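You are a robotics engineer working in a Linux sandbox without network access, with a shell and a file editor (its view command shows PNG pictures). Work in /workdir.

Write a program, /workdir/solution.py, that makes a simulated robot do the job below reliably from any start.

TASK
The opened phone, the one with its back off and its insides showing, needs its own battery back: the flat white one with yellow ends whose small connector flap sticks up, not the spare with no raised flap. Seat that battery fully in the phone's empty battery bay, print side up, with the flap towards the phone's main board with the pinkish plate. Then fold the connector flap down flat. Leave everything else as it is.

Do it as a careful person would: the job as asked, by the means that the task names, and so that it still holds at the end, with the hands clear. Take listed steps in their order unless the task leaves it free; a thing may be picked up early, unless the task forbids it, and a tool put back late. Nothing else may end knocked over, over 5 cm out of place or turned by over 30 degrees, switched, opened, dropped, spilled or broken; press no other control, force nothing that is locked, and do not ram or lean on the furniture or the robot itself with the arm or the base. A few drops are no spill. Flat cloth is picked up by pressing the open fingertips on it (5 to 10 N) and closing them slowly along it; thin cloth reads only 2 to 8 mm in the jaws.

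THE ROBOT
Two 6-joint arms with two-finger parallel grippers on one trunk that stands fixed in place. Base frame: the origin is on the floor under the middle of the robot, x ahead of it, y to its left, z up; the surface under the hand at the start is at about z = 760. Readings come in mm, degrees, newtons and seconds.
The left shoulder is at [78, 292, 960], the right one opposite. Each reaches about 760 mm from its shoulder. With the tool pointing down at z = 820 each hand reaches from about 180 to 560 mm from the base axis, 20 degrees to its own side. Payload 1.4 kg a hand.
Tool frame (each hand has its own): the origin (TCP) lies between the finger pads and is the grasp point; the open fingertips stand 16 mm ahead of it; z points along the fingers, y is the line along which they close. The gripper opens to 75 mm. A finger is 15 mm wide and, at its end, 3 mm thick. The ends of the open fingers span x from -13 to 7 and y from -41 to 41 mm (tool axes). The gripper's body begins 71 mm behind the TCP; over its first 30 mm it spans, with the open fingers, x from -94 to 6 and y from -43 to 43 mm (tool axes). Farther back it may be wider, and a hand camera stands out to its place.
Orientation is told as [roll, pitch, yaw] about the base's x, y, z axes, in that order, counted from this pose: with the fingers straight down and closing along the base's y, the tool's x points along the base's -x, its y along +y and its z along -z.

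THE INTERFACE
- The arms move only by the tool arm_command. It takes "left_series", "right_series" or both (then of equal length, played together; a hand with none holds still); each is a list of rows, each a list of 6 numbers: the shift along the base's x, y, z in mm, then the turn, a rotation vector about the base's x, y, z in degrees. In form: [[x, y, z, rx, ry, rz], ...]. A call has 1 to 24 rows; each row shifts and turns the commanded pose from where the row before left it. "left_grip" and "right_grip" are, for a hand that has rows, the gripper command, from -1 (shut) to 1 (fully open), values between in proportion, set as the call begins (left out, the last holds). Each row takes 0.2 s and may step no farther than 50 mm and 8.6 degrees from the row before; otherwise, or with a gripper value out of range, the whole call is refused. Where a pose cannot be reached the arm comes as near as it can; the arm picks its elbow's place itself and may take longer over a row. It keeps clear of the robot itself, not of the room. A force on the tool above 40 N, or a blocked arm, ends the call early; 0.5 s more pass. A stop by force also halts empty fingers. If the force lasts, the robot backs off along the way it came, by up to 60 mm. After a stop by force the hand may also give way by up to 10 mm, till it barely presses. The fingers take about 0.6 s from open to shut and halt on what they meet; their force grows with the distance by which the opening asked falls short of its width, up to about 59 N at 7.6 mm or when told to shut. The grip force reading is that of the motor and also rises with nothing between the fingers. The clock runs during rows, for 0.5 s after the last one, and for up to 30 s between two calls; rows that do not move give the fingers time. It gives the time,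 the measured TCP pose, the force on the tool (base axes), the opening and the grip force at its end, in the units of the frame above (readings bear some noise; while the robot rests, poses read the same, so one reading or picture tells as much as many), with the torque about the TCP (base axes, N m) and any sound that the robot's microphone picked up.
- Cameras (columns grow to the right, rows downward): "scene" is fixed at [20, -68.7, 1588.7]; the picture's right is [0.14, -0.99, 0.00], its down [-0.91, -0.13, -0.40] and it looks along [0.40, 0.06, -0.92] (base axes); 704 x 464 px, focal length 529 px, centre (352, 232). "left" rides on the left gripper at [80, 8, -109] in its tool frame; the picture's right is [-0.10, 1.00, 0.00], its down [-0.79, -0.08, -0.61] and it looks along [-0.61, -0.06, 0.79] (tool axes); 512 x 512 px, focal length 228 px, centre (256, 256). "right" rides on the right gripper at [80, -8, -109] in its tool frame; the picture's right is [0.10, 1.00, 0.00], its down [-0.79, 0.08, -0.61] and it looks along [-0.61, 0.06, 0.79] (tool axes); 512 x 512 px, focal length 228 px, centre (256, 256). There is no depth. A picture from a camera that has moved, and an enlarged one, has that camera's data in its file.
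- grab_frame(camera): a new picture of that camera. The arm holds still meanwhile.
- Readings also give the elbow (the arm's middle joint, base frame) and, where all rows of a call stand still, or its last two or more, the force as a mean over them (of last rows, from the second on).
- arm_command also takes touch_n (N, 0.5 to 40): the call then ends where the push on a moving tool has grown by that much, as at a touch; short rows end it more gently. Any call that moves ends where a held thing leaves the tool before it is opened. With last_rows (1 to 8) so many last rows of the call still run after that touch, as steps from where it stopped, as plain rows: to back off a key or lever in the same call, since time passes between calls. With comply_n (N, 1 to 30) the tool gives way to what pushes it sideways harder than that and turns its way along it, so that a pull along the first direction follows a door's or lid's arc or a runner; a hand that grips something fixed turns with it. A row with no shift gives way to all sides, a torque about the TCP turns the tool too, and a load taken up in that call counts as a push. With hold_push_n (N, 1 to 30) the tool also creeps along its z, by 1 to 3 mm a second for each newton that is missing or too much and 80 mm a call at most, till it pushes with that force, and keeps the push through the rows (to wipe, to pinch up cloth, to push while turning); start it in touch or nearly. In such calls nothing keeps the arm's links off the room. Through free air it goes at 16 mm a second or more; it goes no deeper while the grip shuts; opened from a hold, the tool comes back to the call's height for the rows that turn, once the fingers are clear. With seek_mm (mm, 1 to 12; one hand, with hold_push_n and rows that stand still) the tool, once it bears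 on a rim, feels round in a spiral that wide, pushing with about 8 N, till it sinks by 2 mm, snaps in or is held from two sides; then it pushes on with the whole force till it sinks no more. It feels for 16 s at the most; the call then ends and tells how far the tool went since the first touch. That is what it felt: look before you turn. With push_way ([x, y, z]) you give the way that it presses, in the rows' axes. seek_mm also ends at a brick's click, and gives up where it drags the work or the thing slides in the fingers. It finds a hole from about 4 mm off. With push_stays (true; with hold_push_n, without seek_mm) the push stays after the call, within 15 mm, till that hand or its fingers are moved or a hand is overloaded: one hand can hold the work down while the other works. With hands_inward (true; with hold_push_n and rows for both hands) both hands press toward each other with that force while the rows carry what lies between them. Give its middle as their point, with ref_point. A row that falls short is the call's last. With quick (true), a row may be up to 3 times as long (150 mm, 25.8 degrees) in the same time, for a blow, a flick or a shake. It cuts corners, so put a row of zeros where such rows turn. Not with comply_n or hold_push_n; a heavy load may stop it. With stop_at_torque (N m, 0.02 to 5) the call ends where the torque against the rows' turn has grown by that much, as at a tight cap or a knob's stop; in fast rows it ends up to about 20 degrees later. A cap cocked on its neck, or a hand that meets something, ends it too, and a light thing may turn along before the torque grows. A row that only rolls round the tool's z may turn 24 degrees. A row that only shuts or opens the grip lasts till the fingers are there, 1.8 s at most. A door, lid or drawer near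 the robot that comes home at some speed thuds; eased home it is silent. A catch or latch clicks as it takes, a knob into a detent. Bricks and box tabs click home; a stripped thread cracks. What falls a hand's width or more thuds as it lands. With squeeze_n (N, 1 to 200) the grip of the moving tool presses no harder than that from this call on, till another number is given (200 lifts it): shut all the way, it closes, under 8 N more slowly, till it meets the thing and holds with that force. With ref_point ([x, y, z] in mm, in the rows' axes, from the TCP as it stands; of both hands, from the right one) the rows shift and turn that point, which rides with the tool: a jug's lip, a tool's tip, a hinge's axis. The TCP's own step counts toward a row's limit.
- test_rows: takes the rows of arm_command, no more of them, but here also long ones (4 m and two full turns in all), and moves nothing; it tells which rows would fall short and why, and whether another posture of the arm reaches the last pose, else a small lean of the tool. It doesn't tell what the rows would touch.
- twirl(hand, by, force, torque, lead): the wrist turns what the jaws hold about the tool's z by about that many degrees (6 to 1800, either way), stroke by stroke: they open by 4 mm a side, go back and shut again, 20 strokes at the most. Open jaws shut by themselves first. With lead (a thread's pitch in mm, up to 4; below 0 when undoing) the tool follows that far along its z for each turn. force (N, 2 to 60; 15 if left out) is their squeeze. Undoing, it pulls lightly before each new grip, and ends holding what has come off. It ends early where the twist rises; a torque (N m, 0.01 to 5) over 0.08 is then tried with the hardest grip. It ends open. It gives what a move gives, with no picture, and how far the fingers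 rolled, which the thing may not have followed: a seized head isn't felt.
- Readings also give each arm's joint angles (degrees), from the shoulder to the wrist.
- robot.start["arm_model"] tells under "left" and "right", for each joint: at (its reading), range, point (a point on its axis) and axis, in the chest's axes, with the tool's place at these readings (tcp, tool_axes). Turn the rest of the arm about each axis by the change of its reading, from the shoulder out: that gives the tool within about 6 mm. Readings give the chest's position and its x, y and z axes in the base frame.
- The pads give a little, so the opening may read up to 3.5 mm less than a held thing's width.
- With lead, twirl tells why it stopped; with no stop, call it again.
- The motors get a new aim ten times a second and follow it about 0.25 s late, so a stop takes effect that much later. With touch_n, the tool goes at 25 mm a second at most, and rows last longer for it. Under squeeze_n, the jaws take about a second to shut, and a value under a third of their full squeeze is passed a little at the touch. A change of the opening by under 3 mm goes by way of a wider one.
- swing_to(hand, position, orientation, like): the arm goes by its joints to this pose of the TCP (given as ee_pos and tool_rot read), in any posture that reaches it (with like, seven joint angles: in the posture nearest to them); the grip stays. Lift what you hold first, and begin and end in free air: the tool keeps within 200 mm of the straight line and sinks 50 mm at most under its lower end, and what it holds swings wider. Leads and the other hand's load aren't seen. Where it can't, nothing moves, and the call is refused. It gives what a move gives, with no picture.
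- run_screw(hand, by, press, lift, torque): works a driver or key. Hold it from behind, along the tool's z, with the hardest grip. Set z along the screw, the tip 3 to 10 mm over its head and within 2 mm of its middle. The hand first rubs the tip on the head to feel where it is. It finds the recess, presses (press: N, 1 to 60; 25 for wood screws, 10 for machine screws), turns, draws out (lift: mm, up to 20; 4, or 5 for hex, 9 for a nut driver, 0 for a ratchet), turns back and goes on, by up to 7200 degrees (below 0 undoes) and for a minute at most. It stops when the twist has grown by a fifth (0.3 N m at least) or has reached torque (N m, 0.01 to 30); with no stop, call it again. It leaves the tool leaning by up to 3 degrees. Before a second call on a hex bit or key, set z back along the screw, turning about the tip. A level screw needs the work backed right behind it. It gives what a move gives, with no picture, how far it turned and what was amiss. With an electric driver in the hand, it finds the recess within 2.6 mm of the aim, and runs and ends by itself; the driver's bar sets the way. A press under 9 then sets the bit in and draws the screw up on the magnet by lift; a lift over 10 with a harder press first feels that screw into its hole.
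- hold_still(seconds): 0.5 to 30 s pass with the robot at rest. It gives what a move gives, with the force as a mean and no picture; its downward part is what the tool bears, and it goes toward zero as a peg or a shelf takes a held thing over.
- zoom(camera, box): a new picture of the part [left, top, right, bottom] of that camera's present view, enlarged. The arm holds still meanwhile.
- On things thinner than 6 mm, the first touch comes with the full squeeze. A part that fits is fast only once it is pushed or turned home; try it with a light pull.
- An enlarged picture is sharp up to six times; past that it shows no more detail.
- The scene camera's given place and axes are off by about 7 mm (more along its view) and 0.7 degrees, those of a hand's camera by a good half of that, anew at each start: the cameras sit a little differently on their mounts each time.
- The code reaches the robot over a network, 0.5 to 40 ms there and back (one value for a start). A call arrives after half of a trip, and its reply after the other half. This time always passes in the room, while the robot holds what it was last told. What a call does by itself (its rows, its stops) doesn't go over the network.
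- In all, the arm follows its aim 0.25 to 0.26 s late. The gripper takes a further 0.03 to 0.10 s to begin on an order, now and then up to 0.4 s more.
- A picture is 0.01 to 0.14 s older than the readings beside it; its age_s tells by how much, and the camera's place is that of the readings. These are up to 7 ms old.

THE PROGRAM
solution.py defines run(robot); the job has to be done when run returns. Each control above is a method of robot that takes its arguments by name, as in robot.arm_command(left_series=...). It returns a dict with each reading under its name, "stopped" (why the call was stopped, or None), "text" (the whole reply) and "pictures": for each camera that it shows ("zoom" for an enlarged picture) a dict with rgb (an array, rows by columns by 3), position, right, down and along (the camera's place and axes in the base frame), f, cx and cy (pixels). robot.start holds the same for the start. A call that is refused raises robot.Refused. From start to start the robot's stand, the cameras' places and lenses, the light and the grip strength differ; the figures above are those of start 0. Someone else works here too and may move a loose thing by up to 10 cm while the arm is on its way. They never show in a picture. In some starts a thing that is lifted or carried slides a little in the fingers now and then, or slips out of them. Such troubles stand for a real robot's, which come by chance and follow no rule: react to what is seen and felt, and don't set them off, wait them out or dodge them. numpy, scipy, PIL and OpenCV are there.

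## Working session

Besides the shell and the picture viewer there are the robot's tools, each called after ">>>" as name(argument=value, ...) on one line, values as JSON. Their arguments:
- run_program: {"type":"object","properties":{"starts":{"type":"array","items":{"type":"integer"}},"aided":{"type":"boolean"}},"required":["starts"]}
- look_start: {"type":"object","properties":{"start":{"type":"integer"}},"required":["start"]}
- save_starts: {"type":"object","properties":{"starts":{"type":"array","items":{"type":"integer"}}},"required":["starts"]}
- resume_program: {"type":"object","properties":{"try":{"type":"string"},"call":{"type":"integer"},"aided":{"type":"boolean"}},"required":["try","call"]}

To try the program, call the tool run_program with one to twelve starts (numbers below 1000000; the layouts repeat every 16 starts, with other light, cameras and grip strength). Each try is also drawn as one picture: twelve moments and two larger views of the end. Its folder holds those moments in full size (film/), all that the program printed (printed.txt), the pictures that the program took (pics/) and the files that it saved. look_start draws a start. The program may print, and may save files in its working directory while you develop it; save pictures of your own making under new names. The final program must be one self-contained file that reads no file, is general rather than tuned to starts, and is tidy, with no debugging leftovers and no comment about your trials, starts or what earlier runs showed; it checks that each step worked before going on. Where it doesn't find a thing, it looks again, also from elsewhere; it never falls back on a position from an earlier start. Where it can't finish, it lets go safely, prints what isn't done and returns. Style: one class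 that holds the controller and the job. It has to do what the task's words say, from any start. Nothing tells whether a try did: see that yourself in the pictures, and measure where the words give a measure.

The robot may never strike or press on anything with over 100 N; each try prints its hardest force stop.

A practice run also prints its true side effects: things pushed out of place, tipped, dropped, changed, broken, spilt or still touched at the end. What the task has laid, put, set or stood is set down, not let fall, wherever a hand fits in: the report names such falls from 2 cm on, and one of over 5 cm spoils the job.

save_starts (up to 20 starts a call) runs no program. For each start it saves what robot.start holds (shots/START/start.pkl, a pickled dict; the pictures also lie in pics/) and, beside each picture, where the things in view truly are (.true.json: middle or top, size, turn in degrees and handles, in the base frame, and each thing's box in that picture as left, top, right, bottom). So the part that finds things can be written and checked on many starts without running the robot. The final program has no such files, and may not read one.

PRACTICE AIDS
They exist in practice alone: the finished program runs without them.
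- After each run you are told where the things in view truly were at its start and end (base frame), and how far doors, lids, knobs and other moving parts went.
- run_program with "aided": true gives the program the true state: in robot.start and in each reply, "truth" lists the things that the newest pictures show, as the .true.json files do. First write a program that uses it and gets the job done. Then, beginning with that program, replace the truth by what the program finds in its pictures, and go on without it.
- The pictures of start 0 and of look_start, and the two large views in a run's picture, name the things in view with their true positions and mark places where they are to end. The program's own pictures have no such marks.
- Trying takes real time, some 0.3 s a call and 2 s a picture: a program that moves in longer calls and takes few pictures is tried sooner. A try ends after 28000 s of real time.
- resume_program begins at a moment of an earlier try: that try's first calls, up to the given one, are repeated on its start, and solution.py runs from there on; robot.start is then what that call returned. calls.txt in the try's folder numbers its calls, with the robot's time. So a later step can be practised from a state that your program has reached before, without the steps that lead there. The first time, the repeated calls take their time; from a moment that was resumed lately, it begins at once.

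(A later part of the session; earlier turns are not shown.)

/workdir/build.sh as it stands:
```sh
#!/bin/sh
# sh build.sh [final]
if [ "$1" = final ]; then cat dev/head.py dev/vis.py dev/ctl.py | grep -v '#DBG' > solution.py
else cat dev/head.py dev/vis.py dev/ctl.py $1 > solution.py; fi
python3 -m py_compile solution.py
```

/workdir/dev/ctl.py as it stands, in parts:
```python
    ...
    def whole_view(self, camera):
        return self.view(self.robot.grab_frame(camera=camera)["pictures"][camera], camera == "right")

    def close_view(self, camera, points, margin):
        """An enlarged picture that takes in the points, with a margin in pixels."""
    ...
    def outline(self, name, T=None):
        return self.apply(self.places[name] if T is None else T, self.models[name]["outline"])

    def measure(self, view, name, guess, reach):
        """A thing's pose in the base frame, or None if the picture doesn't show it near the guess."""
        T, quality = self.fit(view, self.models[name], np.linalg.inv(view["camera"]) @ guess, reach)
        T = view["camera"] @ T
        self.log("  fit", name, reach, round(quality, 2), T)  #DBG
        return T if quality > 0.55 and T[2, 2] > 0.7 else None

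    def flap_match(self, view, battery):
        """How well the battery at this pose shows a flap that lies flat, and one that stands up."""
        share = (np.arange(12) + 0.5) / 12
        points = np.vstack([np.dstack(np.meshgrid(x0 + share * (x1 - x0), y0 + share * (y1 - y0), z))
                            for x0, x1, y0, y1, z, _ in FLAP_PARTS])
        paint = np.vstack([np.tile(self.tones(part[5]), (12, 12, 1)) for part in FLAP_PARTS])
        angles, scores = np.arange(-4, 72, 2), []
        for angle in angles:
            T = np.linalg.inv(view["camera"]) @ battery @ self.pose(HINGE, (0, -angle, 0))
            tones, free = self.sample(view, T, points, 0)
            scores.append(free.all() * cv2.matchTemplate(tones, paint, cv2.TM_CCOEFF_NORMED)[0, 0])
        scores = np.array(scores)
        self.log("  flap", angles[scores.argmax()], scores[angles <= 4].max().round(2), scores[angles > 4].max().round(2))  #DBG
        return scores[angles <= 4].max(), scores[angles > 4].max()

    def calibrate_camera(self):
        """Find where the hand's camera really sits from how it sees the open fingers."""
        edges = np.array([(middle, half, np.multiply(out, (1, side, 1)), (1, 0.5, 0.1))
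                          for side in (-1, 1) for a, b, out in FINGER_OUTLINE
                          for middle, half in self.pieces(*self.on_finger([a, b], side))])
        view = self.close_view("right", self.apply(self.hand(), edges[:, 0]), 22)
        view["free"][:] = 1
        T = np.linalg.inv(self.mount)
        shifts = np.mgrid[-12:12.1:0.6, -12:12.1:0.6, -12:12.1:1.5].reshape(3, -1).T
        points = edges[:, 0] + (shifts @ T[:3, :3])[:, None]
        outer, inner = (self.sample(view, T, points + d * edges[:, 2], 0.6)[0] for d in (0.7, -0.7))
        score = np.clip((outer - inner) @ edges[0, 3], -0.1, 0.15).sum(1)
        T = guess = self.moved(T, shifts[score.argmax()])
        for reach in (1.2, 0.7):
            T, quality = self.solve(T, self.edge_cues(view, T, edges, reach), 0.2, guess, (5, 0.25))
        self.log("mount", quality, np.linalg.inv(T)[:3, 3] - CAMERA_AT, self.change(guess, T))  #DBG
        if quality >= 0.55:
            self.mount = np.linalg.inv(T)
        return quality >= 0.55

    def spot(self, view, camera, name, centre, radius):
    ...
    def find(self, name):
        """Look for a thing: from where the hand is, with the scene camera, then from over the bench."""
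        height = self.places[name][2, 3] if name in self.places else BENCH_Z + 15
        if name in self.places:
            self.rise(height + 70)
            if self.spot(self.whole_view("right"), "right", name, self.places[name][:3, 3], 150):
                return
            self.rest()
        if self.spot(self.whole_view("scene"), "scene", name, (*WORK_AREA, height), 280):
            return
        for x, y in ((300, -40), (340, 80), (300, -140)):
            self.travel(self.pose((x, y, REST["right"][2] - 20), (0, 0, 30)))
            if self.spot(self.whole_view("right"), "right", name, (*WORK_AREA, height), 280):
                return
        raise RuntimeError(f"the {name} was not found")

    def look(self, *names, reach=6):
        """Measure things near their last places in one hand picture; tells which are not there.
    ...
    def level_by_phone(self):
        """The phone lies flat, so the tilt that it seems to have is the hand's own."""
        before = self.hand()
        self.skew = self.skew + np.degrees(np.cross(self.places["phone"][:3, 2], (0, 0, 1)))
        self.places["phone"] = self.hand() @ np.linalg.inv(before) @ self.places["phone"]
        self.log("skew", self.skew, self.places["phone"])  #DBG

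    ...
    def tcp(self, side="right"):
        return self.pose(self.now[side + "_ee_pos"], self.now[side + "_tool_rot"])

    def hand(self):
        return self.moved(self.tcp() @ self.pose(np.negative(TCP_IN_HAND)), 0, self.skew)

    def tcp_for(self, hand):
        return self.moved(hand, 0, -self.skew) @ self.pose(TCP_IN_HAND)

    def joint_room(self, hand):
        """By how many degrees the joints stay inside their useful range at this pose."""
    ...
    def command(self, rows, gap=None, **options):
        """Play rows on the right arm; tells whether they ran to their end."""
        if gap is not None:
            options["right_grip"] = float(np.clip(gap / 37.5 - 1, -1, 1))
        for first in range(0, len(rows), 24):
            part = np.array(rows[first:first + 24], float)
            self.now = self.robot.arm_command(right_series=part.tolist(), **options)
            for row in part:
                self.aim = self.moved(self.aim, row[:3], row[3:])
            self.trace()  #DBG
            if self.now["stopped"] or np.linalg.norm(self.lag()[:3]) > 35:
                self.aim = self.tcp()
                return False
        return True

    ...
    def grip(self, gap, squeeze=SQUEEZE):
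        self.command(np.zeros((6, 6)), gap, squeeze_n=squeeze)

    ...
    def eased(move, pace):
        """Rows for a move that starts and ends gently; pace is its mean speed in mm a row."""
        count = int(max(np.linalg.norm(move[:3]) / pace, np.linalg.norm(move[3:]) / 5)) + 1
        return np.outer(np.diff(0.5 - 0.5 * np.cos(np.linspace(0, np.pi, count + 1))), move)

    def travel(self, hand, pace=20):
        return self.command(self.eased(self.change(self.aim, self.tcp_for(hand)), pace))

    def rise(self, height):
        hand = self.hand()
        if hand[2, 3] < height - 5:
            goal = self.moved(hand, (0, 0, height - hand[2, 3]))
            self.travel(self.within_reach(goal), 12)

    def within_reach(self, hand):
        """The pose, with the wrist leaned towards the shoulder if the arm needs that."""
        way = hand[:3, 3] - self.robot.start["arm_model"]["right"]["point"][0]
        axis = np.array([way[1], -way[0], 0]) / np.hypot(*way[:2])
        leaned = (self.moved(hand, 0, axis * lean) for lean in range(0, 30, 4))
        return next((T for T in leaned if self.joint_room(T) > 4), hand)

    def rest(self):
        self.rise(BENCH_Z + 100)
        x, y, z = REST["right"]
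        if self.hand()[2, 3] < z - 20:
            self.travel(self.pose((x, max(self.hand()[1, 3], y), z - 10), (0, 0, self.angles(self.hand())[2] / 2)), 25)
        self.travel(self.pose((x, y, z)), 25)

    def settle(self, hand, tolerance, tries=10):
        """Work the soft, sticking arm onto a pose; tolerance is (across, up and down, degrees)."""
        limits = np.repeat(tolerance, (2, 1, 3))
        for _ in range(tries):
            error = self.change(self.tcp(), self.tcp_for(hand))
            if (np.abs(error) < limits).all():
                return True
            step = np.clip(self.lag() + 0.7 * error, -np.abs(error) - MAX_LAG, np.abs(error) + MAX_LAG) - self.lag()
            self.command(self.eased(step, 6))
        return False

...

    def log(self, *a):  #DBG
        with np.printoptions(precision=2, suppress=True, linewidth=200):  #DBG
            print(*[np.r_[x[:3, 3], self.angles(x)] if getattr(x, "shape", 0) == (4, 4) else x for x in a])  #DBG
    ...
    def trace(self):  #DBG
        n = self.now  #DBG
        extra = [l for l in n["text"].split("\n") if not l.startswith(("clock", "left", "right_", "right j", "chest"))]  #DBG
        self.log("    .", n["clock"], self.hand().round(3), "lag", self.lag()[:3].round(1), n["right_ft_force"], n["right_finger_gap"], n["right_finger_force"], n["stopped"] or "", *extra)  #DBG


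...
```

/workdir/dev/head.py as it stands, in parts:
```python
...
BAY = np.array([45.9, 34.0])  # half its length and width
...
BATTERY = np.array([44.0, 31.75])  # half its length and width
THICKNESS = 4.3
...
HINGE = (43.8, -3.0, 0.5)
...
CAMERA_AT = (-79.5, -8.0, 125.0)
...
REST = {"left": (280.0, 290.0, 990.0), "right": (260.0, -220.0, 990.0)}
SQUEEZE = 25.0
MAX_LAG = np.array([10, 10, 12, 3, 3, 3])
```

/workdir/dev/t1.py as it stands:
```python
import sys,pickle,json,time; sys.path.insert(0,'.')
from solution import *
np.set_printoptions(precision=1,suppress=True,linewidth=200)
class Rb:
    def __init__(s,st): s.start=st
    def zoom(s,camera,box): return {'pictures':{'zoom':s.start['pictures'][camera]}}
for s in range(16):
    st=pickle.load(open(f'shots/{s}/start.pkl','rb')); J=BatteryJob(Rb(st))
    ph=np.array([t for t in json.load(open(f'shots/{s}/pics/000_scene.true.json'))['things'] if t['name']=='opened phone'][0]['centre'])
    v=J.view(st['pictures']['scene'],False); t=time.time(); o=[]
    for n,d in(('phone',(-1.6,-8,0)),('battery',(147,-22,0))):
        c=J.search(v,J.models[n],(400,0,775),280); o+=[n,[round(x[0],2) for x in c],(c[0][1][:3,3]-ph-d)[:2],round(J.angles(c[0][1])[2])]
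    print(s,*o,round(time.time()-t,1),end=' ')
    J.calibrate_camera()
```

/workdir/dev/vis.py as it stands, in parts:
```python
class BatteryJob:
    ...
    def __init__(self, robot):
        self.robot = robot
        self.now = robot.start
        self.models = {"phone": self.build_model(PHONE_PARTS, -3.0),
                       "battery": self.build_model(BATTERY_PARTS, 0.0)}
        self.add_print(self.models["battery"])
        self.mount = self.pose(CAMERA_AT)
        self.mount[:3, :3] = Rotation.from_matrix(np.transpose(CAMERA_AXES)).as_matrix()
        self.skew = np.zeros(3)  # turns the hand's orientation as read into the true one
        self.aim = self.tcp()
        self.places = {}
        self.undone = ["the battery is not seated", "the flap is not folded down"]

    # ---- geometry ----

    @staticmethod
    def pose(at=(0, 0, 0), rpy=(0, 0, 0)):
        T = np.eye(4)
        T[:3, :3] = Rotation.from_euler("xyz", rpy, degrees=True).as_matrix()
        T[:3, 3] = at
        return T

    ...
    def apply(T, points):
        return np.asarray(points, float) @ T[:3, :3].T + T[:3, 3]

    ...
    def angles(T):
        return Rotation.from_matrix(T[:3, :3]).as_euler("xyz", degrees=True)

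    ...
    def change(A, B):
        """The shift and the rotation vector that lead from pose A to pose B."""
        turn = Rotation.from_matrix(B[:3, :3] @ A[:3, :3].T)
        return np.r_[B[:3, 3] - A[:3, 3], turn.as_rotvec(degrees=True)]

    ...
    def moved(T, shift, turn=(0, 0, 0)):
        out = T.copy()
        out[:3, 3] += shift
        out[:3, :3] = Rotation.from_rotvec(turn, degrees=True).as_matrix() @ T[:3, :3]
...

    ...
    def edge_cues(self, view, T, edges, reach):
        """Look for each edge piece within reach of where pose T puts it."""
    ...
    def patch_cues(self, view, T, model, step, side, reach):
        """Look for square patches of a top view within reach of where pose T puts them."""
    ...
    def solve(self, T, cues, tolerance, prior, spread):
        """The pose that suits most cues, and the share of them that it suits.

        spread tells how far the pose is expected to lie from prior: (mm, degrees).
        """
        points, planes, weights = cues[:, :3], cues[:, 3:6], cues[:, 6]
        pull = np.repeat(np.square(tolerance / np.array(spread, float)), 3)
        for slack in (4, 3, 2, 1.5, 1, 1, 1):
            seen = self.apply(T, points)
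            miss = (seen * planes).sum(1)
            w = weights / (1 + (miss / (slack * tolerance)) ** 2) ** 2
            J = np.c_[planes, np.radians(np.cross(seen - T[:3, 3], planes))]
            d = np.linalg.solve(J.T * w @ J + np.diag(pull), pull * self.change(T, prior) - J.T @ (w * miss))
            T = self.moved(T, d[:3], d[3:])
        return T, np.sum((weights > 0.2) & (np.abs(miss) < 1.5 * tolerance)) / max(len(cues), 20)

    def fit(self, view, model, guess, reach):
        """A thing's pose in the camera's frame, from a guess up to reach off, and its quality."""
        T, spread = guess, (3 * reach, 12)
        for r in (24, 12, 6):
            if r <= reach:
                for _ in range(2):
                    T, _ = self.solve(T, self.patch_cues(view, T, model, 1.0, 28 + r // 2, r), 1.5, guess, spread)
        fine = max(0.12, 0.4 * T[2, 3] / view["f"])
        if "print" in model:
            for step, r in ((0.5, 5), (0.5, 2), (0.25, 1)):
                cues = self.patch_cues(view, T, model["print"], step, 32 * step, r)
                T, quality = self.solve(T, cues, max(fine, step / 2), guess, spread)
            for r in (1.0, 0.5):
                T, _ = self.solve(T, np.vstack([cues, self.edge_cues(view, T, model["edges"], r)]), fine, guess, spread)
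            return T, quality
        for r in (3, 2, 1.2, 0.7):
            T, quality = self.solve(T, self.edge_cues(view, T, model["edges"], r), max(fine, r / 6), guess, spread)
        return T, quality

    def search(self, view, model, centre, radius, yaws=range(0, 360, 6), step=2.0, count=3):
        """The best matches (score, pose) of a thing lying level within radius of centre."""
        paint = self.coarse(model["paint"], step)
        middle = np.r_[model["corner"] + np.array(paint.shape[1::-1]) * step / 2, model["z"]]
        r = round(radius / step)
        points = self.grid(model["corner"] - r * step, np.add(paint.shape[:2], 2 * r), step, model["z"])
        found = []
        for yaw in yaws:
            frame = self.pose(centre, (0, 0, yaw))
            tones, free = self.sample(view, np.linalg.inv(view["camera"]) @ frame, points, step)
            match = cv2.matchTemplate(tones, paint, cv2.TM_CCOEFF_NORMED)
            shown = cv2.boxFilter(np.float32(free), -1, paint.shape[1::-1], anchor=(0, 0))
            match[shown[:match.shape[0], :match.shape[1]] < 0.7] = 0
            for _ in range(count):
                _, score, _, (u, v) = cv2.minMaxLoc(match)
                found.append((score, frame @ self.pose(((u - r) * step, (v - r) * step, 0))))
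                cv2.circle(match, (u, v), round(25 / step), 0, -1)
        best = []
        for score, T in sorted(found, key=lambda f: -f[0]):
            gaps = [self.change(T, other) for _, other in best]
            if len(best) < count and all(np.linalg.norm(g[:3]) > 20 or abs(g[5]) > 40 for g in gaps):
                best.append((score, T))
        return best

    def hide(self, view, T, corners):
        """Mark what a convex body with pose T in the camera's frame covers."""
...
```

```bash
cd /workdir && cp dev/ctl.py dev/ctl_v1.py && python3 - <<'E'
import re
v=open('dev/vis.py').read()
v=v.replace('''        self.places = {}
''','''        self.places = {}
        self.spares = []  # where batteries with no raised flap lie
        self.identified = False
        self.held = None  # the battery's pose in the hand
        self.source = None  # the hand's pose as it took the battery
        self.snapped = False
''')
v=v.replace('''"""The pose that suits most cues, and the share of them that it suits.''','''"""The pose that suits most cues, and which of them it suits.''')
v=v.replace('''        return T, np.sum((weights > 0.2) & (np.abs(miss) < 1.5 * tolerance)) / max(len(cues), 20)
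''','''        return T, (weights > 0.2) & (np.abs(miss) < 1.5 * tolerance)
''')
v=re.sub(r'    def fit\(.*?\n\n','''    def fit(self, view, model, guess, reach):
        """A thing's pose in the camera's frame, from a guess up to reach off, and its quality."""
        def refined(cues, tolerance):
            return self.solve(T, cues, tolerance, guess, (3 * reach, 12))

        T = guess
        for r in (24, 24, 12, 12, 6, 6):
            if r <= reach:
                T, _ = refined(self.patch_cues(view, T, model, 1.0, 28 + r // 2, r), 1.5)
        fine = max(0.12, 0.4 * T[2, 3] / view["f"])
        if "print" in model:
            for step, r in ((0.5, 5), (0.5, 2), (0.25, 1)):
                cues = self.patch_cues(view, T, model["print"], step, 32 * step, r)
                T, suited = refined(cues, max(fine, step / 2))
            for r in (1.0, 0.5):
                T, _ = refined(np.vstack([cues, self.edge_cues(view, T, model["edges"], r)]), fine)
        else:
            for r in (3, 2, 1.2, 0.7):
                cues = self.edge_cues(view, T, model["edges"], r)
                T, suited = refined(cues, max(fine, r / 6))
        way = np.abs(cues[:, 3:6] @ T[:3, :2]).argmax(1)
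        return T, min(suited[way == k].sum() / max((way == k).sum(), 10) for k in (0, 1))

''',v,count=1,flags=re.S)
v=v.replace('''        middle = np.r_[model["corner"] + np.array(paint.shape[1::-1]) * step / 2, model["z"]]
''','').replace('radius, yaws=range(0, 360, 6), step=2.0, count=3)','radius, step=2.0, count=8)').replace('for yaw in yaws:','for yaw in range(0, 360, 6):')
open('dev/vis.py','w').write(v)

c=open('dev/ctl.py').read()
c=c.replace('''    def flap_match(self, view, battery):
        """How well the battery at this pose shows a flap that lies flat, and one that stands up."""''','''    def flap_angle(self, view, battery):
        """The steepest angle of a battery's flap that the picture bears out; None if it shows no flap."""''')
c=re.sub(r'        scores = np.array\(scores\)\n.*?\n\n','''        best = max(scores)
        self.log("  flap", angles[np.argmax(scores)], round(best, 2), angles[np.greater(scores, best - 0.04)].max())  #DBG
        return angles[np.greater(scores, best - 0.04)].max() if best > 0.55 else None

''',c,count=1,flags=re.S)
c=c.replace('''            T, quality = self.solve(T, self.edge_cues(view, T, edges, reach), 0.2, guess, (5, 0.25))
        self.log("mount", quality, np.linalg.inv(T)[:3, 3] - CAMERA_AT, self.change(guess, T))  #DBG
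        if quality >= 0.55:
            self.mount = np.linalg.inv(T)
        return quality >= 0.55
''','''            T, suited = self.solve(T, self.edge_cues(view, T, edges, reach), 0.2, guess, (5, 0.25))
        self.log("mount", suited * 1, np.linalg.inv(T)[:3, 3] - CAMERA_AT, self.change(guess, T))  #DBG
        if suited.mean() < 0.7:
            return False
        self.mount = np.linalg.inv(T)
        return True
''')
c=re.sub(r'    def spot\(.*?\n\n','''    def is_spare(self, view, battery):
        """Whether this is a battery with no raised flap; once the right one is known, none is added."""
        angle = self.flap_angle(view, battery)
        if not self.identified and angle is not None and angle < RAISED:
            self.spares.append(battery[:2, 3])
        return any(np.linalg.norm(battery[:2, 3] - place) < 45 for place in self.spares)

    def spot(self, camera, name, centre, radius):
        """Search a whole picture for a thing, and check each match in an enlarged one."""
        for score, guess in self.search(self.whole_view(camera), self.models[name], centre, radius):
            self.log(" match", camera, name, round(score, 2), guess)  #DBG
            if score < 0.35:
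                break
            view = self.close_view(camera, self.outline(name, guess), 15)
            T = self.measure(view, name, guess, 12)
            if T is not None and not (name == "battery" and self.is_spare(view, T)):
                self.places[name] = T
                return True
        return False

''',c,count=1,flags=re.S)
c=c.replace('self.spot(self.whole_view("right"), ','self.spot(').replace('self.spot(self.whole_view("scene"), ','self.spot(').replace('self.rise(height + 70)','self.rise(height + 110)')
c=re.sub(r'    def look\(.*?        return missing\n','''    def look(self, *names, reach=3):
        """Measure things near their last places in one hand picture; tells whether all are there.

        The battery is named first, since it may cover part of the phone.
        """
        view = self.close_view("right", np.vstack([self.outline(name) for name in names]), 10 + reach)
        for name in names:
            found = (self.measure(view, name, self.places[name], r) for r in (3, 6, 12, 24) if r >= reach)
            T = next((T for T in found if T is not None), None)
            if T is None:
                return False
            self.places[name] = T
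            if name == "battery":
                box = [(x, y, z) for x in (-44.7, 44.7) for y in (-32.2, 32.2) for z in (0, -THICKNESS)]
                self.hide(view, np.linalg.inv(view["camera"]) @ T, box)
        return True

    def flap_view(self):
        return self.close_view("right", self.apply(self.places["battery"], [HINGE]), 40)
''',c,count=1,flags=re.S)
c=c.replace('''            self.trace()  #DBG
''','''            self.snapped = self.snapped or "snap" in self.now["text"]
            self.trace()  #DBG
''')
head=c[:c.index('    def settle(')]
tail=c[c.index('    def log('):]
job='''    def settle(self, hand, tolerance):
        """Work the soft, sticking arm onto a pose; tolerance is (across, up and down, degrees).

        It counts as there, too, if the fingers bear on something just short of it.
        """
        limits = np.repeat(tolerance, (2, 1, 3))
        for _ in range(10):
            error, lag = self.change(self.tcp(), self.tcp_for(hand)), self.lag()
            if -2.5 < error[2] < 0 and lag[2] < -BEARING_LAG:
                error[2] = 0
            if (np.abs(error) < limits).all():
                return True
            most = np.abs(error) + MAX_LAG
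            if not self.command(self.eased(np.clip(lag + 0.7 * error, -most, most) - lag, 6)):
                break
        return False

    def lift(self, height):
        self.travel(self.moved(self.hand(), (0, 0, height + 6)), 5)

    # ---- the job ----

    def grasp(self, attitude, height):
        """The hand's pose in the battery's frame, its lowest corner this high over the printed face."""
        return self.pose((0, 0, height + 5 * abs(np.sin(np.radians(attitude[1])))), attitude)

    def choose_attitude(self, *frames):
        """The most upright attitude of the fingers in which the arm works freely at all these frames."""
        leans = (0, -5, -10, -15, -20, -25, -30, -35, 10, 20)
        attitudes, rooms = [(0, lean, turn) for turn in (0, 180) for lean in leans], []
        for attitude in attitudes:
            rooms.append(min(self.joint_room(T @ self.grasp(attitude, h)) for T in frames for h in (-5, 30)))
            if rooms[-1] > 8:
                break
        self.log("lean", attitudes[np.argmax(rooms)], np.array(rooms))  #DBG
        return attitudes[np.argmax(rooms)]

    def visit(self, name, height):
        """Hover over a thing and measure it, following it if it has been moved."""
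        for _ in range(4):
            place = self.pose(self.places[name][:3, 3], (0, 0, self.angles(self.places[name])[2]))
            self.rise(place[2, 3] + height - 15)
            self.travel(self.within_reach(place @ self.grasp(self.choose_attitude(place), height)))
            if self.look(name, reach=24):
                return
            self.find(name)
        raise RuntimeError(f"the {name} could not be measured")

    def prepare(self):
        """Clear the view, find both things, and match the hand's camera to the fingers."""
        move = self.change(self.tcp("left"), self.pose(REST["left"]))
        self.now = self.robot.arm_command(left_series=self.eased(move, 25).tolist())
        self.rest()
        self.find("phone")
        self.find("battery")
        over = self.places["phone"] @ self.grasp(self.choose_attitude(self.places["phone"]), 170)
        self.travel(self.within_reach(self.moved(over, (REST["right"][0] - over[0, 3], 0, 0))))
        for height in (70, 50, 90, 110, 140):
            self.visit("phone", height)
            if self.calibrate_camera() and self.look("phone", reach=12):
                self.level_by_phone()
                return
        raise RuntimeError("the fingers could not be made out in the hand's camera")

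    def holding(self):
        return self.held is not None and abs(self.now["right_finger_gap"] - 2 * BATTERY[1]) < 4

    def check_hold(self, *others):
        """Whether the battery is still in the fingers; measures how it sits there now."""
        expected = self.places["battery"] = self.hand() @ self.held
        if not (self.holding() and self.look("battery", *others)):
            return False
        self.held = np.linalg.inv(self.hand()) @ self.places["battery"]
        self.log("held", np.linalg.inv(self.held))  #DBG
        return np.linalg.inv(self.held)[2, 3] < 3

    def pick(self):
        """Take the battery by its long sides and lift it; tells whether it came along."""
        self.grip(75)
        attitude = self.choose_attitude(self.places["battery"], self.places["phone"])
        for height in (22, 8):
            before = self.places["battery"]
            self.settle(before @ self.grasp(attitude, height), (1 + height / 10, 1.5 + height / 6, 1))
            if not self.look("battery") or np.abs(self.change(before, self.places["battery"])).max() > height:
                return False
            if not self.identified and self.is_spare(self.flap_view(), self.places["battery"]):
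                self.find("battery")
                return False
        self.identified = True
        self.settle(self.places["battery"] @ self.grasp(attitude, -THICKNESS - 0.3), (1.5, 0.7, 1))
        if not self.look("battery"):
            return False
        self.log("before grip", np.linalg.inv(self.places["battery"]) @ self.hand())  #DBG
        self.grip(0)
        self.source = self.hand()
        self.held = np.linalg.inv(self.source) @ self.places["battery"]
        if self.holding():
            self.lift(max(15, self.places["phone"][2, 3] + CARRY_HEIGHT - self.source[2, 3]))
        return self.check_hold()

    def fit_in_bay(self):
        """The battery's least play to the bay's walls, and how high its corners stand over the rails."""
        T = np.linalg.inv(self.places["phone"]) @ self.places["battery"]
        signs = np.array([(x, y) for x in (-1, 1) for y in (-1, 1)])
        corners = self.apply(T, np.c_[signs * BATTERY, np.zeros(4)])
        self.log("in bay", T, (BAY - signs * corners[:, :2]).min(0), corners[:, 2])  #DBG
        return (BAY - signs * corners[:, :2]).min(), corners[:, 2]

    def lay_in(self):
        """Carry the battery over, line it up with the bay and let go in its mouth."""
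        def over_bay(height):
            return self.places["phone"] @ self.pose((0, 0, THICKNESS + height)) @ np.linalg.inv(self.held)

        self.travel(over_bay(max(CARRY_HEIGHT, self.hand()[2, 3] - self.places["phone"][2, 3]) + 4), 12)
        height = 8
        for attempt in range(14):
            if not self.check_hold("phone"):
                if self.check_hold():
                    self.let_go()
                    self.visit("phone", 70)
                return
            play, tops = self.fit_in_bay()
            if play > (0.8 if attempt < 8 else 0.2) and tops.mean() < THICKNESS + 2.5 + attempt / 2:
                self.held = None
                self.grip(72)
                self.lift(20)
                return
            height = 0.7 if tops.mean() < THICKNESS + 12 and play > -2 else 8 if play > -10 else CARRY_HEIGHT
            self.settle(over_bay(height), (0.6, 1.3, 0.5) if height < 2 else (1.2, 2, 0.8))

    def let_go(self):
        """Set a battery that is still in the fingers down where it was taken."""
        if self.holding():
            self.lift(max(0, self.source[2, 3] + 15 - self.hand()[2, 3]))
            self.travel(self.moved(self.source, (0, 0, self.hand()[2, 3] + 4 - self.source[2, 3])), 12)
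        if self.holding():
            self.settle(self.source, (2, 1.5, 1.5))
            self.grip(75)
        if self.held is not None:
            self.places["battery"], self.held = self.hand() @ self.held, None
            self.lift(20)

    def lies_in_bay(self):
        """Whether the battery lies flat between the bay's walls, also if both were moved together."""
        known = self.places["phone"]
        for guess in (known, self.places["battery"]):
            self.places["phone"] = guess
            if self.fit_in_bay()[0] > -30 and self.look("battery", "phone"):
                play, tops = self.fit_in_bay()
                return play > -0.8 and tops.max() < 2
        self.places["phone"] = known
        return False

    def press(self, spot, slant, depth):
        """Bring the shut fingertips down a slant onto a spot of the battery; tells whether they got there.

        The arm is a spring: it presses by being aimed depth farther once the fingers stall.
        """
        def above(height):
            return self.places["battery"] @ self.pose(np.add(spot, (-slant * height, 0, 0))) @ self.grasp(attitude, height)

        attitude = self.choose_attitude(self.places["battery"] @ self.pose(spot))
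        self.grip(0)
        self.settle(above(16), (2, 3, 1.5))
        if not self.look("battery"):
            return False
        self.settle(above(11), (1, 2.5, 1.5))
        height = lowest = self.hand()[2, 3] - above(0)[2, 3]
        push = 0
        while push < (depth if height < 4 else depth + 15) and height > -5:
            lag = self.lag()
            step = np.clip(lag + 0.5 * self.change(self.hand(), above(max(height - 3, 0))), -5, 5) - lag
            step[2] = -2.5
            if not self.command([step]) or self.now["right_ft_force"][2] > MAX_PUSH:
                break
            height = self.hand()[2, 3] - above(0)[2, 3]
            lowest, push = (height, 0) if height < lowest - 1 else (lowest, push + 2.5)
        there = self.look("battery") and np.abs(self.change(self.hand(), above(0))[:3]).max() < 5
        self.log("pressed", there, height, np.linalg.inv(self.places["battery"] @ self.pose(spot)) @ self.hand())  #DBG
        self.lift(18)
        return there

    def seat_battery(self):
        """Lay the battery in the bay and press it home."""
        presses = 0
        for _ in range(12):
            self.visit("battery", 55)
            if not self.lies_in_bay():
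                presses, self.snapped = 0, False
                if self.pick():
                    self.lay_in()
                self.let_go()
            elif self.press((0, 0, 0), 0, 10 + 8 * presses):
                presses += 1
                if (self.snapped or presses > 2) and self.lies_in_bay():
                    return
        raise RuntimeError("the battery would not go into the bay")

    def fold_flap(self):
        """Press the flap down, and see from the side whether it stays flat."""
        for depth in (8, 10, 14, 18):
            self.press(np.add(HINGE, (5.5, 0, 1)), 0.6, depth)
            sides = [self.places["battery"] @ self.pose((20, 0, 50), (0, 0, turn)) for turn in (-75, 75)]
            self.travel(self.within_reach(max(sides, key=self.joint_room)))
            if self.look("battery", reach=12):
                angle = self.flap_angle(self.flap_view(), self.places["battery"])
                if angle is not None and angle <= FLAT:
                    return
            self.visit("battery", 55)
        raise RuntimeError("the flap would not stay flat")

    def work(self):
        undone = "the battery is not seated and its flap is not folded down"
        try:
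            self.prepare()
            self.seat_battery()
            undone = "the flap is not folded down"
            self.fold_flap()
            undone = "the battery may not be seated"
            if not self.lies_in_bay():
                raise RuntimeError("the last look did not show the battery flat in the bay")
            print("The battery is seated and its flap lies flat.")
        except (RuntimeError, self.robot.Refused) as trouble:
            print(f"Not done: {undone} ({trouble}).")
            self.let_go()
        self.rest()

'''
open('dev/ctl.py','w').write(head+job+tail)
v=open('dev/vis.py').read()
v=re.sub(r'        self.undone = .*\n','',v); open('dev/vis.py','w').write(v)
h=open('dev/head.py').read()
h=h.replace('''SQUEEZE = 25.0
MAX_LAG = np.array([10, 10, 12, 3, 3, 3])
''','''CARRY_HEIGHT = 25.0  # of the battery's underside over the phone
FLAT, RAISED = 4.0, 12.0  # flap angles
SQUEEZE, MAX_PUSH = 25.0, 22.0  # N
MAX_LAG = np.array([10, 10, 12, 3, 3, 3])  # how far the aim may lie beyond the goal
BEARING_LAG = 10.5  # an aim this far under the hand means that the fingers bear on something
''')
open('dev/head.py','w').write(h)
E
sed -i 's/        expected = self.places\["battery"\] = /        self.places["battery"] = /' dev/ctl.py
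sh build.sh && python3 dev/t1.py 2>&1 | cut -c1-260
```

```text
0 phone [0.8, 0.35, 0.31, 0.3, 0.29, 0.29, 0.28, 0.27] [-5.4 -1.2] 78 battery [0.71, 0.59, 0.52, 0.48, 0.48, 0.47, 0.44, 0.43] [ 6.  -2.8] 12 3.8 mount [1 1 1 1 1 1 1 1 1 1 1 1 1 1] [-3.71 -0.2   2.33] [-0.27  0.35 -0.38 -0.02 -0.03 -0.11]
1 phone [0.84, 0.35, 0.33, 0.31, 0.28, 0.28, 0.27, 0.27] [ 1.4 -9.7] 78 battery [0.87, 0.7, 0.7, 0.6, 0.53, 0.44, 0.41, 0.39] [ 3.  -7.2] 18 4.0 mount [1 1 1 1 0 0 0 1 1 1 1 1 1 1] [ 9.68  0.68 -7.51] [-0.26  0.52  0.11  0.01  0.02  0.06]
2 phone [0.8, 0.33, 0.33, 0.3, 0.29, 0.29, 0.28, 0.28] [1.8 6.1] 78 battery [0.91, 0.68, 0.61, 0.55, 0.54, 0.54, 0.53, 0.52] [5.  7.6] 18 4.1 mount [1 1 1 1 1 1 0 1 1 1 1 1 1 1] [-1.72  1.02  0.16] [ 0.07  1.17 -0.39  0.    0.02  0.02]
3 phone [0.68, 0.3, 0.28, 0.28, 0.27, 0.27, 0.27, 0.26] [-7.  -9.1] 78 battery [0.86, 0.63, 0.62, 0.6, 0.6, 0.59, 0.49, 0.49] [ -4.3 -12.1] 18 4.1 mount [1 1 1 1 0 0 1 1 1 1 1 1 1 1] [-5.86  4.42  6.  ] [-0.09 -0.65  3.55  0.01  0.02  0.07]
4 phone [0.75, 0.33, 0.32, 0.31, 0.28, 0.28, 0.28, 0.27] [7.5 9.4] 78 battery [0.58, 0.52, 0.47, 0.41, 0.41, 0.37, 0.37, 0.36] [15.5  8.5] 12 3.9 mount [1 1 1 1 1 1 1 1 1 1 1 1 1 1] [1.4  2.26 0.61] [-0.2  -0.46  1.    0.    0.04 -0.03]
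5 phone [0.72, 0.36, 0.32, 0.31, 0.31, 0.31, 0.28, 0.27] [ 4.1 -2.5] 78 battery [0.83, 0.67, 0.56, 0.53, 0.52, 0.52, 0.51, 0.5] [ 6.8 -4.4] 18 4.0 mount [1 1 1 1 1 1 1 1 1 1 0 1 1 1] [-1.93  4.6  -6.7 ] [ 0.03 -0.69  1.61 -0.01 -0.01  0.06]
6 phone [0.76, 0.35, 0.32, 0.32, 0.3, 0.3, 0.28, 0.28] [6.1 4.5] 78 battery [0.87, 0.69, 0.61, 0.55, 0.55, 0.52, 0.48, 0.47] [7.2 4.2] 18 4.0 mount [1 1 1 1 1 0 1 1 1 1 1 0 1 1] [-1.71 -2.49 -1.31] [ 0.01 -0.03  0.15 -0.01  0.03  0.16]
7 phone [0.78, 0.33, 0.33, 0.28, 0.28, 0.28, 0.28, 0.28] [-1.3 -3. ] 78 battery [0.73, 0.59, 0.54, 0.51, 0.45, 0.44, 0.41, 0.4] [ 2.3 -6.6] 12 3.6 mount [1 1 1 1 1 1 1 1 1 1 0 1 1 1] [ 2.55 -1.16 -7.34] [ 0.27  0.75 -1.29  0.01  0.02  0.05]
8 phone [0.83, 0.36, 0.34, 0.31, 0.3, 0.3, 0.3, 0.29] [13.8 -4.6] 78 battery [0.77, 0.62, 0.54, 0.51, 0.47, 0.46, 0.41, 0.41] [23.3 -3.7] 12 2.9 mount [1 1 1 1 1 1 1 1 1 1 0 1 1 1] [ 3.95  3.59 -4.27] [ 0.43  0.49 -1.49 -0.02  0.01 -0.03]
9 phone [0.82, 0.37, 0.37, 0.33, 0.31, 0.31, 0.31, 0.29] [-2.3 -6. ] 78 battery [0.78, 0.67, 0.64, 0.61, 0.6, 0.58, 0.58, 0.57] [-3.  -3.3] 18 2.9 mount [1 1 1 1 1 1 1 1 1 1 1 1 1 1] [-4.7   3.22  2.72] [-0.04  0.59  0.32 -0.    0.01 -0.05]
10 phone [0.8, 0.37, 0.3, 0.28, 0.28, 0.27, 0.27, 0.26] [-9.1 -1.4] 78 battery [0.5, 0.49, 0.49, 0.48, 0.48, 0.48, 0.48, 0.47] [ 52.9 275.9] 120 3.9 mount [1 1 1 1 1 1 1 1 1 1 1 1 1 1] [ 2.93  1.13 -4.52] [ 0.44  0.44 -0.92 -0.03  0.03  0.06]
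11 phone [0.85, 0.33, 0.33, 0.3, 0.3, 0.27, 0.27, 0.27] [-5.4 -8.7] 78 battery [0.87, 0.69, 0.64, 0.63, 0.61, 0.61, 0.58, 0.57] [-2.7 -7.5] 18 4.2 mount [1 1 1 0 1 1 0 1 1 1 1 1 0 1] [-2.81  2.57  6.29] [-0.36  0.5   0.52  0.02  0.02  0.04]
12 phone [0.78, 0.34, 0.3, 0.29, 0.28, 0.27, 0.27, 0.26] [ 1.7 10.6] 78 battery [0.83, 0.64, 0.55, 0.53, 0.49, 0.42, 0.42, 0.41] [ 3.2 11.8] 18 4.0 mount [1 1 1 1 0 0 0 1 1 1 1 0 1 1] [-2.76  1.28  5.65] [-0.33 -0.15  0.08 -0.02 -0.    0.1 ]
13 phone [0.75, 0.32, 0.31, 0.29, 0.29, 0.27, 0.27, 0.26] [-8.4  6.2] 78 battery [0.77, 0.64, 0.61, 0.6, 0.58, 0.57, 0.57, 0.57] [-5.1  6.4] 18 3.9 mount [0 1 1 1 1 1 0 1 1 1 1 1 1 1] [ 2.51  6.66 -4.74] [ 0.19  1.06 -1.18 -0.02 -0.02  0.06]
14 phone [0.83, 0.31, 0.3, 0.3, 0.29, 0.29, 0.28, 0.28] [ 1.7 -4.1] 78 battery [0.83, 0.66, 0.6, 0.56, 0.53, 0.51, 0.49, 0.48] [ 7.6 -7.1] 12 4.3 mount [1 1 1 1 1 1 1 1 1 1 1 1 1 1] [-0.38  2.08 -2.21] [ 0.29  0.95 -1.64 -0.02  0.01 -0.07]
15 phone [0.71, 0.34, 0.33, 0.32, 0.32, 0.32, 0.3, 0.29] [ 0.7 10.4] 78 battery [0.75, 0.64, 0.56, 0.55, 0.52, 0.48, 0.47, 0.45] [4.3 8.6] 12 3.8 mount [1 1 1 0 1 1 0 1 1 1 1 1 1 1] [ 6.77 -0.09 -8.44] [-0.5   0.45 -0.29  0.   -0.02 -0.02]
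```

>>> run_program(starts=[17,18,19], aided=true)

```text
start 17: the program ran to its end; ended at 123 s after 119 calls; force stops 0; side effects: none; picture: runs/010_start17/film.png
truly, at the start (base frame, mm): opened phone middle [300.0, 37.0, 766.0], turned -101.0 degrees; dark blue phone middle [453.0, -142.0, 903.0], turned -120.0 degrees; solder reel middle [374.0, 283.0, 778.0], turned -90.0 degrees; multimeter hold button middle [321.0, -208.0, 799.0], slid to -0.0 (shut 0.0, open 2.0); sleeved phone display middle [464.0, 257.0, 782.0], turned -147.0 degrees; screen glue tube middle [338.0, -125.0, 771.0], turned -171.0 degrees; glue tube cap middle [273.0, -136.0, 772.0], turned -171.0 degrees; multimeter dial middle [291.0, -225.0, 801.0], turned to 0.0 degrees (shut 0.0, open 225.0); black test probe middle [334.0, -179.0, 769.0], turned 179.0 degrees; black USB plug middle [421.0, 313.0, 765.0], turned 55.0 degrees; steel shim middle [407.0, 317.0, 761.0], turned -89.0 degrees; opened phone volume button middle [270.0, 81.0, 766.0], slid to -0.0 (shut 0.0, open 1.0); phone stand middle [456.0, -144.0, 835.0], turned -120.0 degrees; red test probe middle [354.0, -158.0, 766.0], turned -160.0 degrees; looped white cable middle [383.0, -56.0, 770.0]; thin blue wire middle [492.0, 197.0, 773.0]
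truly, at the end (base frame, mm): opened phone middle [296.0, 38.0, 766.0], turned -101.0 degrees; battery connector middle [307.0, 78.0, 771.0], turned to -0.4 degrees (shut 0.0, open 70.0); multimeter dial middle [291.0, -225.0, 801.0], turned to 0.0 degrees (shut 0.0, open 225.0); multimeter hold button middle [321.0, -208.0, 799.0], slid to -0.0 (shut 0.0, open 2.0); multimeter light button middle [318.0, -247.0, 799.0], slid to -0.0 (shut 0.0, open 2.0); black test lead middle [213.0, -212.0, 787.0]; multimeter middle [298.0, -225.0, 787.0], turned -95.0 degrees; left mouse button middle [290.0, -285.0, 786.0], turned to -0.0 degrees (shut 0.0, open 1.0); mouse wheel middle [295.0, -295.0, 782.0], turned to 0.0 degrees (shut 0.0, open 360.0); dark blue phone middle [453.0, -142.0, 903.0], turned -120.0 degrees; right mouse button middle [292.0, -307.0, 786.0], turned to -0.0 degrees (shut 0.0, open 1.0); black test probe middle [334.0, -179.0, 769.0], turned 179.0 degrees; computer mouse middle [267.0, -299.0, 777.0], turned -83.0 degrees; glue tube cap middle [273.0, -136.0, 772.0], turned -171.0 degrees; red test probe middle [354.0, -158.0, 766.0], turned -160.0 degrees; solder reel middle [374.0, 283.0, 778.0], turned -90.0 degrees
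truly, parts that move: multimeter hold button slides from 0 (shut) to 2 (open) mm: -0 at the start, -0 to -0 on the way, -0 at the end; multimeter dial turns from 0 (shut) to 225 (open) degrees: 0 at the start, 0 to 0 on the way, 0 at the end; opened phone volume button slides from 0 (shut) to 1 (open) mm: -0 at the start, -0 to -0 on the way, -0 at the end; multimeter light button slides from 0 (shut) to 2 (open) mm: -0 at the start, -0 to -0 on the way, -0 at the end; left mouse button turns from 0 (shut) to 1 (open) degrees: -0 at the start, -0 to -0 on the way, -0 at the end; mouse wheel turns from 0 (shut) to 360 (open) degrees: 0 at the start, 0 to 0 on the way, 0 at the end; right mouse button turns from 0 (shut) to 1 (open) degrees: -0 at the start, -0 to -0 on the way, -0 at the end; battery connector turns from 0 (shut) to 70 (open) degrees: 40 at the start, -0.4 to 40 on the way, -0.4 at the end
295.3   28.06 772.44   0.29  -0.28  77.32]
in bay [ 0.25  0.04 -0.07  0.19  0.2  -0.06] [1.62 2.17] [-0.02  0.18 -0.33 -0.12]
The battery is seated and its flap lies flat.
    . 116.5 [298.19  48.66 852.52   1.31  -0.01 151.69] lag [0.  1.  7.5] [4.3, 4.4, -1.7] 0.0 43.6 
    . 119.2 [270.41  48.52 950.61  -0.13  -0.28  95.51] lag [-10.2   0.2  29.4] [-1.8, -1.7, -0.7] 0.0 43.9  right hand out of reach, approached as far as the arm can: row 11 (row 11: joint 4 at its end (1 is at the shoulder); short by 4.0 mm and 2.0 degrees)
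    . 123.0 [ 271.4  -218.2   958.     -0.13    0.29   19.58] lag [-11.4  -2.   32. ] [2.0, 1.8, 1.4] 0.0 43.4 
{'name': 'opened phone', 'centre': [296.0, 38.0, 766.0], 'size': [164.0, 76.0, 8.0], 'yaw': -101.0, 'tilt': 0, 'foot_top_z': [762.0, 770.0]}
{'name': 'battery connector', 'centre': [307.0, 78.0, 771.0], 'handles': [[307.0, 80.0, 771.0]], 'moves': 'turns', 'axis': [0.98, -0.19, 0.0], 'pivot': [306.0, 73.0, 770.0], 'now': -0.4, 'shut_open': [0.0, 70.0]}

start 18: the program ran to its end; ended at 112 s after 114 calls; force stops 0; side effects: none; picture: runs/010_start18/film.png
truly, at the start (base frame, mm): opened phone middle [350.0, 37.0, 766.0], turned -101.0 degrees; multimeter hold button middle [371.0, -208.0, 799.0], slid to -0.0 (shut 0.0, open 2.0); multimeter dial middle [341.0, -225.0, 801.0], turned to 0.0 degrees (shut 0.0, open 225.0); dark blue phone middle [503.0, -142.0, 903.0], turned -120.0 degrees; multimeter light button middle [368.0, -247.0, 799.0], slid to -0.0 (shut 0.0, open 2.0); multimeter middle [347.0, -226.0, 787.0], turned -95.0 degrees; black test probe middle [384.0, -179.0, 769.0], turned 179.0 degrees; glue tube cap middle [323.0, -136.0, 772.0], turned -171.0 degrees; red test probe middle [404.0, -158.0, 766.0], turned -160.0 degrees; screen glue tube middle [388.0, -125.0, 771.0], turned -171.0 degrees; black test lead middle [263.0, -212.0, 787.0]; brass nozzle middle [428.0, -168.0, 766.0], turned -134.0 degrees; left mouse button middle [340.0, -285.0, 786.0], turned to -0.0 degrees (shut 0.0, open 1.0); phone stand middle [506.0, -144.0, 835.0], turned -120.0 degrees; yellow jumper wire spool middle [455.0, -192.0, 769.0], turned -90.0 degrees; mouse wheel middle [345.0, -295.0, 782.0], turned to 0.0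 degrees (shut 0.0, open 360.0)
truly, at the end (base frame, mm): opened phone middle [350.0, 37.0, 766.0], turned -101.0 degrees; battery connector middle [361.0, 77.0, 771.0], turned to -0.2 degrees (shut 0.0, open 70.0); multimeter dial middle [341.0, -225.0, 801.0], turned to 0.0 degrees (shut 0.0, open 225.0); black test lead middle [263.0, -212.0, 787.0]; multimeter light button middle [368.0, -247.0, 799.0], slid to -0.0 (shut 0.0, open 2.0); multimeter hold button middle [371.0, -208.0, 799.0], slid to -0.0 (shut 0.0, open 2.0); left mouse button middle [340.0, -285.0, 786.0], turned to -0.0 degrees (shut 0.0, open 1.0); multimeter middle [347.0, -226.0, 787.0], turned -95.0 degrees; mouse wheel middle [345.0, -295.0, 782.0], turned to 0.0 degrees (shut 0.0, open 360.0); right mouse button middle [342.0, -307.0, 786.0], turned to -0.0 degrees (shut 0.0, open 1.0); computer mouse middle [317.0, -299.0, 777.0], turned -83.0 degrees; glue tube cap middle [323.0, -136.0, 772.0], turned -171.0 degrees; black test probe middle [384.0, -179.0, 769.0], turned 179.0 degrees; solder reel middle [425.0, 283.0, 778.0], turned -90.0 degrees; dark blue phone middle [503.0, -142.0, 903.0], turned -120.0 degrees; red test probe middle [404.0, -158.0, 766.0], turned -160.0 degrees
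truly, parts that move: multimeter hold button slides from 0 (shut) to 2 (open) mm: -0 at the start, -0 to -0 on the way, -0 at the end; multimeter dial turns from 0 (shut) to 225 (open) degrees: 0 at the start, 0 to 0 on the way, 0 at the end; multimeter light button slides from 0 (shut) to 2 (open) mm: -0 at the start, -0 to -0 on the way, -0 at the end; left mouse button turns from 0 (shut) to 1 (open) degrees: -0 at the start, -0 to -0 on the way, -0 at the end; mouse wheel turns from 0 (shut) to 360 (open) degrees: 0 at the start, 0 to 0 on the way, 0 at the end; right mouse button turns from 0 (shut) to 1 (open) degrees: -0 at the start, -0 to -0 on the way, -0 at the end; battery connector turns from 0 (shut) to 70 (open) degrees: 40 at the start, -0.2 to 40 on the way, -0.2 at the end; opened phone volume button slides from 0 (shut) to 1 (open) mm: -0 at the start, -0 to -0 on the way, -0 at the end
3 0.85 [349.2   34.67 771.59  -0.67  -0.06  81.99]
in bay [ 0.24 -0.   -0.11 -0.14  0.08  0.07] [1.63 2.2 ] [ 0.03 -0.13 -0.09 -0.25]
The battery is seated and its flap lies flat.
    . 107.9 [345.04  51.71 851.4   -0.93   1.16   7.69] lag [2.8 3.4 8.6] [-4.1, -4.5, -2.7] 0.7 0.0 
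    . 109.7 [266.89  48.75 966.6   -0.27   0.5    4.3 ] lag [-7.   2.9 13.4] [-2.9, -3.8, -2.3] 0.7 0.1  right hand out of reach, approached as far as the arm can: row 6 (row 6: joint 4 at its end (1 is at the shoulder); short by 11.0 mm and 0.0 degrees)
    . 112.4 [ 267.7  -222.67  982.3    -0.12   -0.29    0.52] lag [-7.6  2.6  7.7] [3.1, 1.7, 1.0] 0.7 0.0 
{'name': 'opened phone', 'centre': [350.0, 37.0, 766.0], 'size': [164.0, 76.0, 8.0], 'yaw': -101.0, 'tilt': 0, 'foot_top_z': [762.0, 770.0]}
{'name': 'battery connector', 'centre': [361.0, 77.0, 771.0], 'handles': [[361.0, 78.0, 771.0]], 'moves': 'turns', 'axis': [0.98, -0.19, 0.0], 'pivot': [360.0, 72.0, 770.0], 'now': -0.2, 'shut_open': [0.0, 70.0]}

start 19: the program ran to its end; ended at 94 s after 99 calls; force stops 0; side effects: none; picture: runs/010_start19/film.png
truly, at the start (base frame, mm): opened phone middle [300.0, -13.0, 766.0], turned -101.0 degrees; battery connector middle [493.0, -25.0, 788.0], turned to 40.0 degrees (shut 0.0, open 70.0); dark blue phone middle [453.0, -192.0, 903.0], turned -120.0 degrees; opened phone volume button middle [270.0, 31.0, 766.0], slid to -0.0 (shut 0.0, open 1.0); screen film middle [301.0, -8.0, 762.0], turned -101.0 degrees; red rubber work mat middle [339.0, -15.0, 761.0], turned -90.0 degrees; solder reel middle [375.0, 233.0, 778.0], turned -90.0 degrees; glue tube cap middle [273.0, -186.0, 772.0], turned -171.0 degrees; multimeter hold button middle [321.0, -258.0, 799.0], slid to -0.0 (shut 0.0, open 2.0); screen glue tube middle [338.0, -175.0, 771.0], turned -171.0 degrees; multimeter dial middle [291.0, -275.0, 801.0], turned to 0.0 degrees (shut 0.0, open 225.0); red hook probe middle [447.0, 31.0, 768.0], turned -100.0 degrees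; red tape liner middle [465.0, 84.0, 762.0], turned -160.0 degrees; black test probe middle [334.0, -229.0, 769.0], turned 179.0 degrees; looped white cable middle [383.0, -106.0, 770.0]; red test probe middle [354.0, -208.0, 766.0], turned -160.0 degrees
truly, at the end (base frame, mm): opened phone middle [300.0, -13.0, 766.0], turned -101.0 degrees; battery connector middle [311.0, 27.0, 771.0], turned to -0.3 degrees (shut 0.0, open 70.0); multimeter dial middle [291.0, -275.0, 801.0], turned to 0.0 degrees (shut 0.0, open 225.0); dark blue phone middle [453.0, -192.0, 903.0], turned -120.0 degrees; multimeter hold button middle [321.0, -258.0, 799.0], slid to -0.0 (shut 0.0, open 2.0); black test lead middle [213.0, -262.0, 787.0]; multimeter light button middle [318.0, -297.0, 799.0], slid to -0.0 (shut 0.0, open 2.0); glue tube cap middle [273.0, -186.0, 772.0], turned -171.0 degrees; multimeter middle [297.0, -276.0, 787.0], turned -95.0 degrees; solder reel middle [375.0, 233.0, 778.0], turned -90.0 degrees; black test probe middle [334.0, -229.0, 769.0], turned 179.0 degrees; screen glue tube middle [338.0, -175.0, 771.0], turned -171.0 degrees; left mouse button middle [290.0, -335.0, 786.0], turned to -0.0 degrees (shut 0.0, open 1.0); red test probe middle [354.0, -208.0, 766.0], turned -160.0 degrees; mouse wheel middle [295.0, -345.0, 782.0], turned to 0.0 degrees (shut 0.0, open 360.0); steel shim middle [407.0, 267.0, 761.0], turned -89.0 degrees
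truly, parts that move: battery connector turns from 0 (shut) to 70 (open) degrees: 40 at the start, -0.3 to 40 on the way, -0.3 at the end; opened phone volume button slides from 0 (shut) to 1 (open) mm: -0 at the start, -0 to -0 on the way, -0 at the end; multimeter hold button slides from 0 (shut) to 2 (open) mm: -0 at the start, -0 to -0 on the way, -0 at the end; multimeter dial turns from 0 (shut) to 225 (open) degrees: 0 at the start, 0 to 0 on the way, 0 at the end; multimeter light button slides from 0 (shut) to 2 (open) mm: -0 at the start, -0 to -0 on the way, -0 at the end; left mouse button turns from 0 (shut) to 1 (open) degrees: -0 at the start, -0 to -0 on the way, -0 at the end; mouse wheel turns from 0 (shut) to 360 (open) degrees: 0 at the start, 0 to 0 on the way, 0 at the end; opened phone power button slides from 0 (shut) to 1 (open) mm: -0 at the start, -0 to -0 on the way, -0 at the end
in bay [ 0.17  1.35  0.36 -0.03 -0.42 -0.19] [1.62 0.75] [0.05 0.02 0.7  0.67]
  fit battery 3 1.0 [302.27 -32.01 771.44   0.91  -0.67  81.18]
  fit phone 3 0.84 [302.2  -32.28 771.58   1.08  -0.75  81.21]
in bay [ 0.28 -0.03 -0.14 -0.17  0.08 -0.03] [1.6  2.19] [ 0.02 -0.17 -0.11 -0.3 ]
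The battery is seated and its flap lies flat.
    . 90.3 [306.21 -14.43 853.4   -0.52   1.79   7.17] lag [2.5 2.5 6.6] [0.1, 0.5, -2.8] 0.5 0.1 
    . 92.0 [260.32 -16.53 972.87  -0.47   0.59   3.67] lag [-0.5  2.   7.2] [0.5, -1.6, -3.2] 0.5 0.0 
    . 94.4 [ 262.48 -218.5   989.24    0.23   -0.4    -0.29] lag [-2.4 -1.4  0.8] [2.2, 1.3, 1.2] 0.5 0.1 
{'name': 'opened phone', 'centre': [300.0, -13.0, 766.0], 'size': [164.0, 76.0, 8.0], 'yaw': -101.0, 'tilt': 0, 'foot_top_z': [762.0, 770.0]}
{'name': 'battery connector', 'centre': [311.0, 27.0, 771.0], 'handles': [[311.0, 28.0, 771.0]], 'moves': 'turns', 'axis': [0.98, -0.19, 0.0], 'pivot': [310.0, 21.0, 770.0], 'now': -0.3, 'shut_open': [0.0, 70.0]}
```

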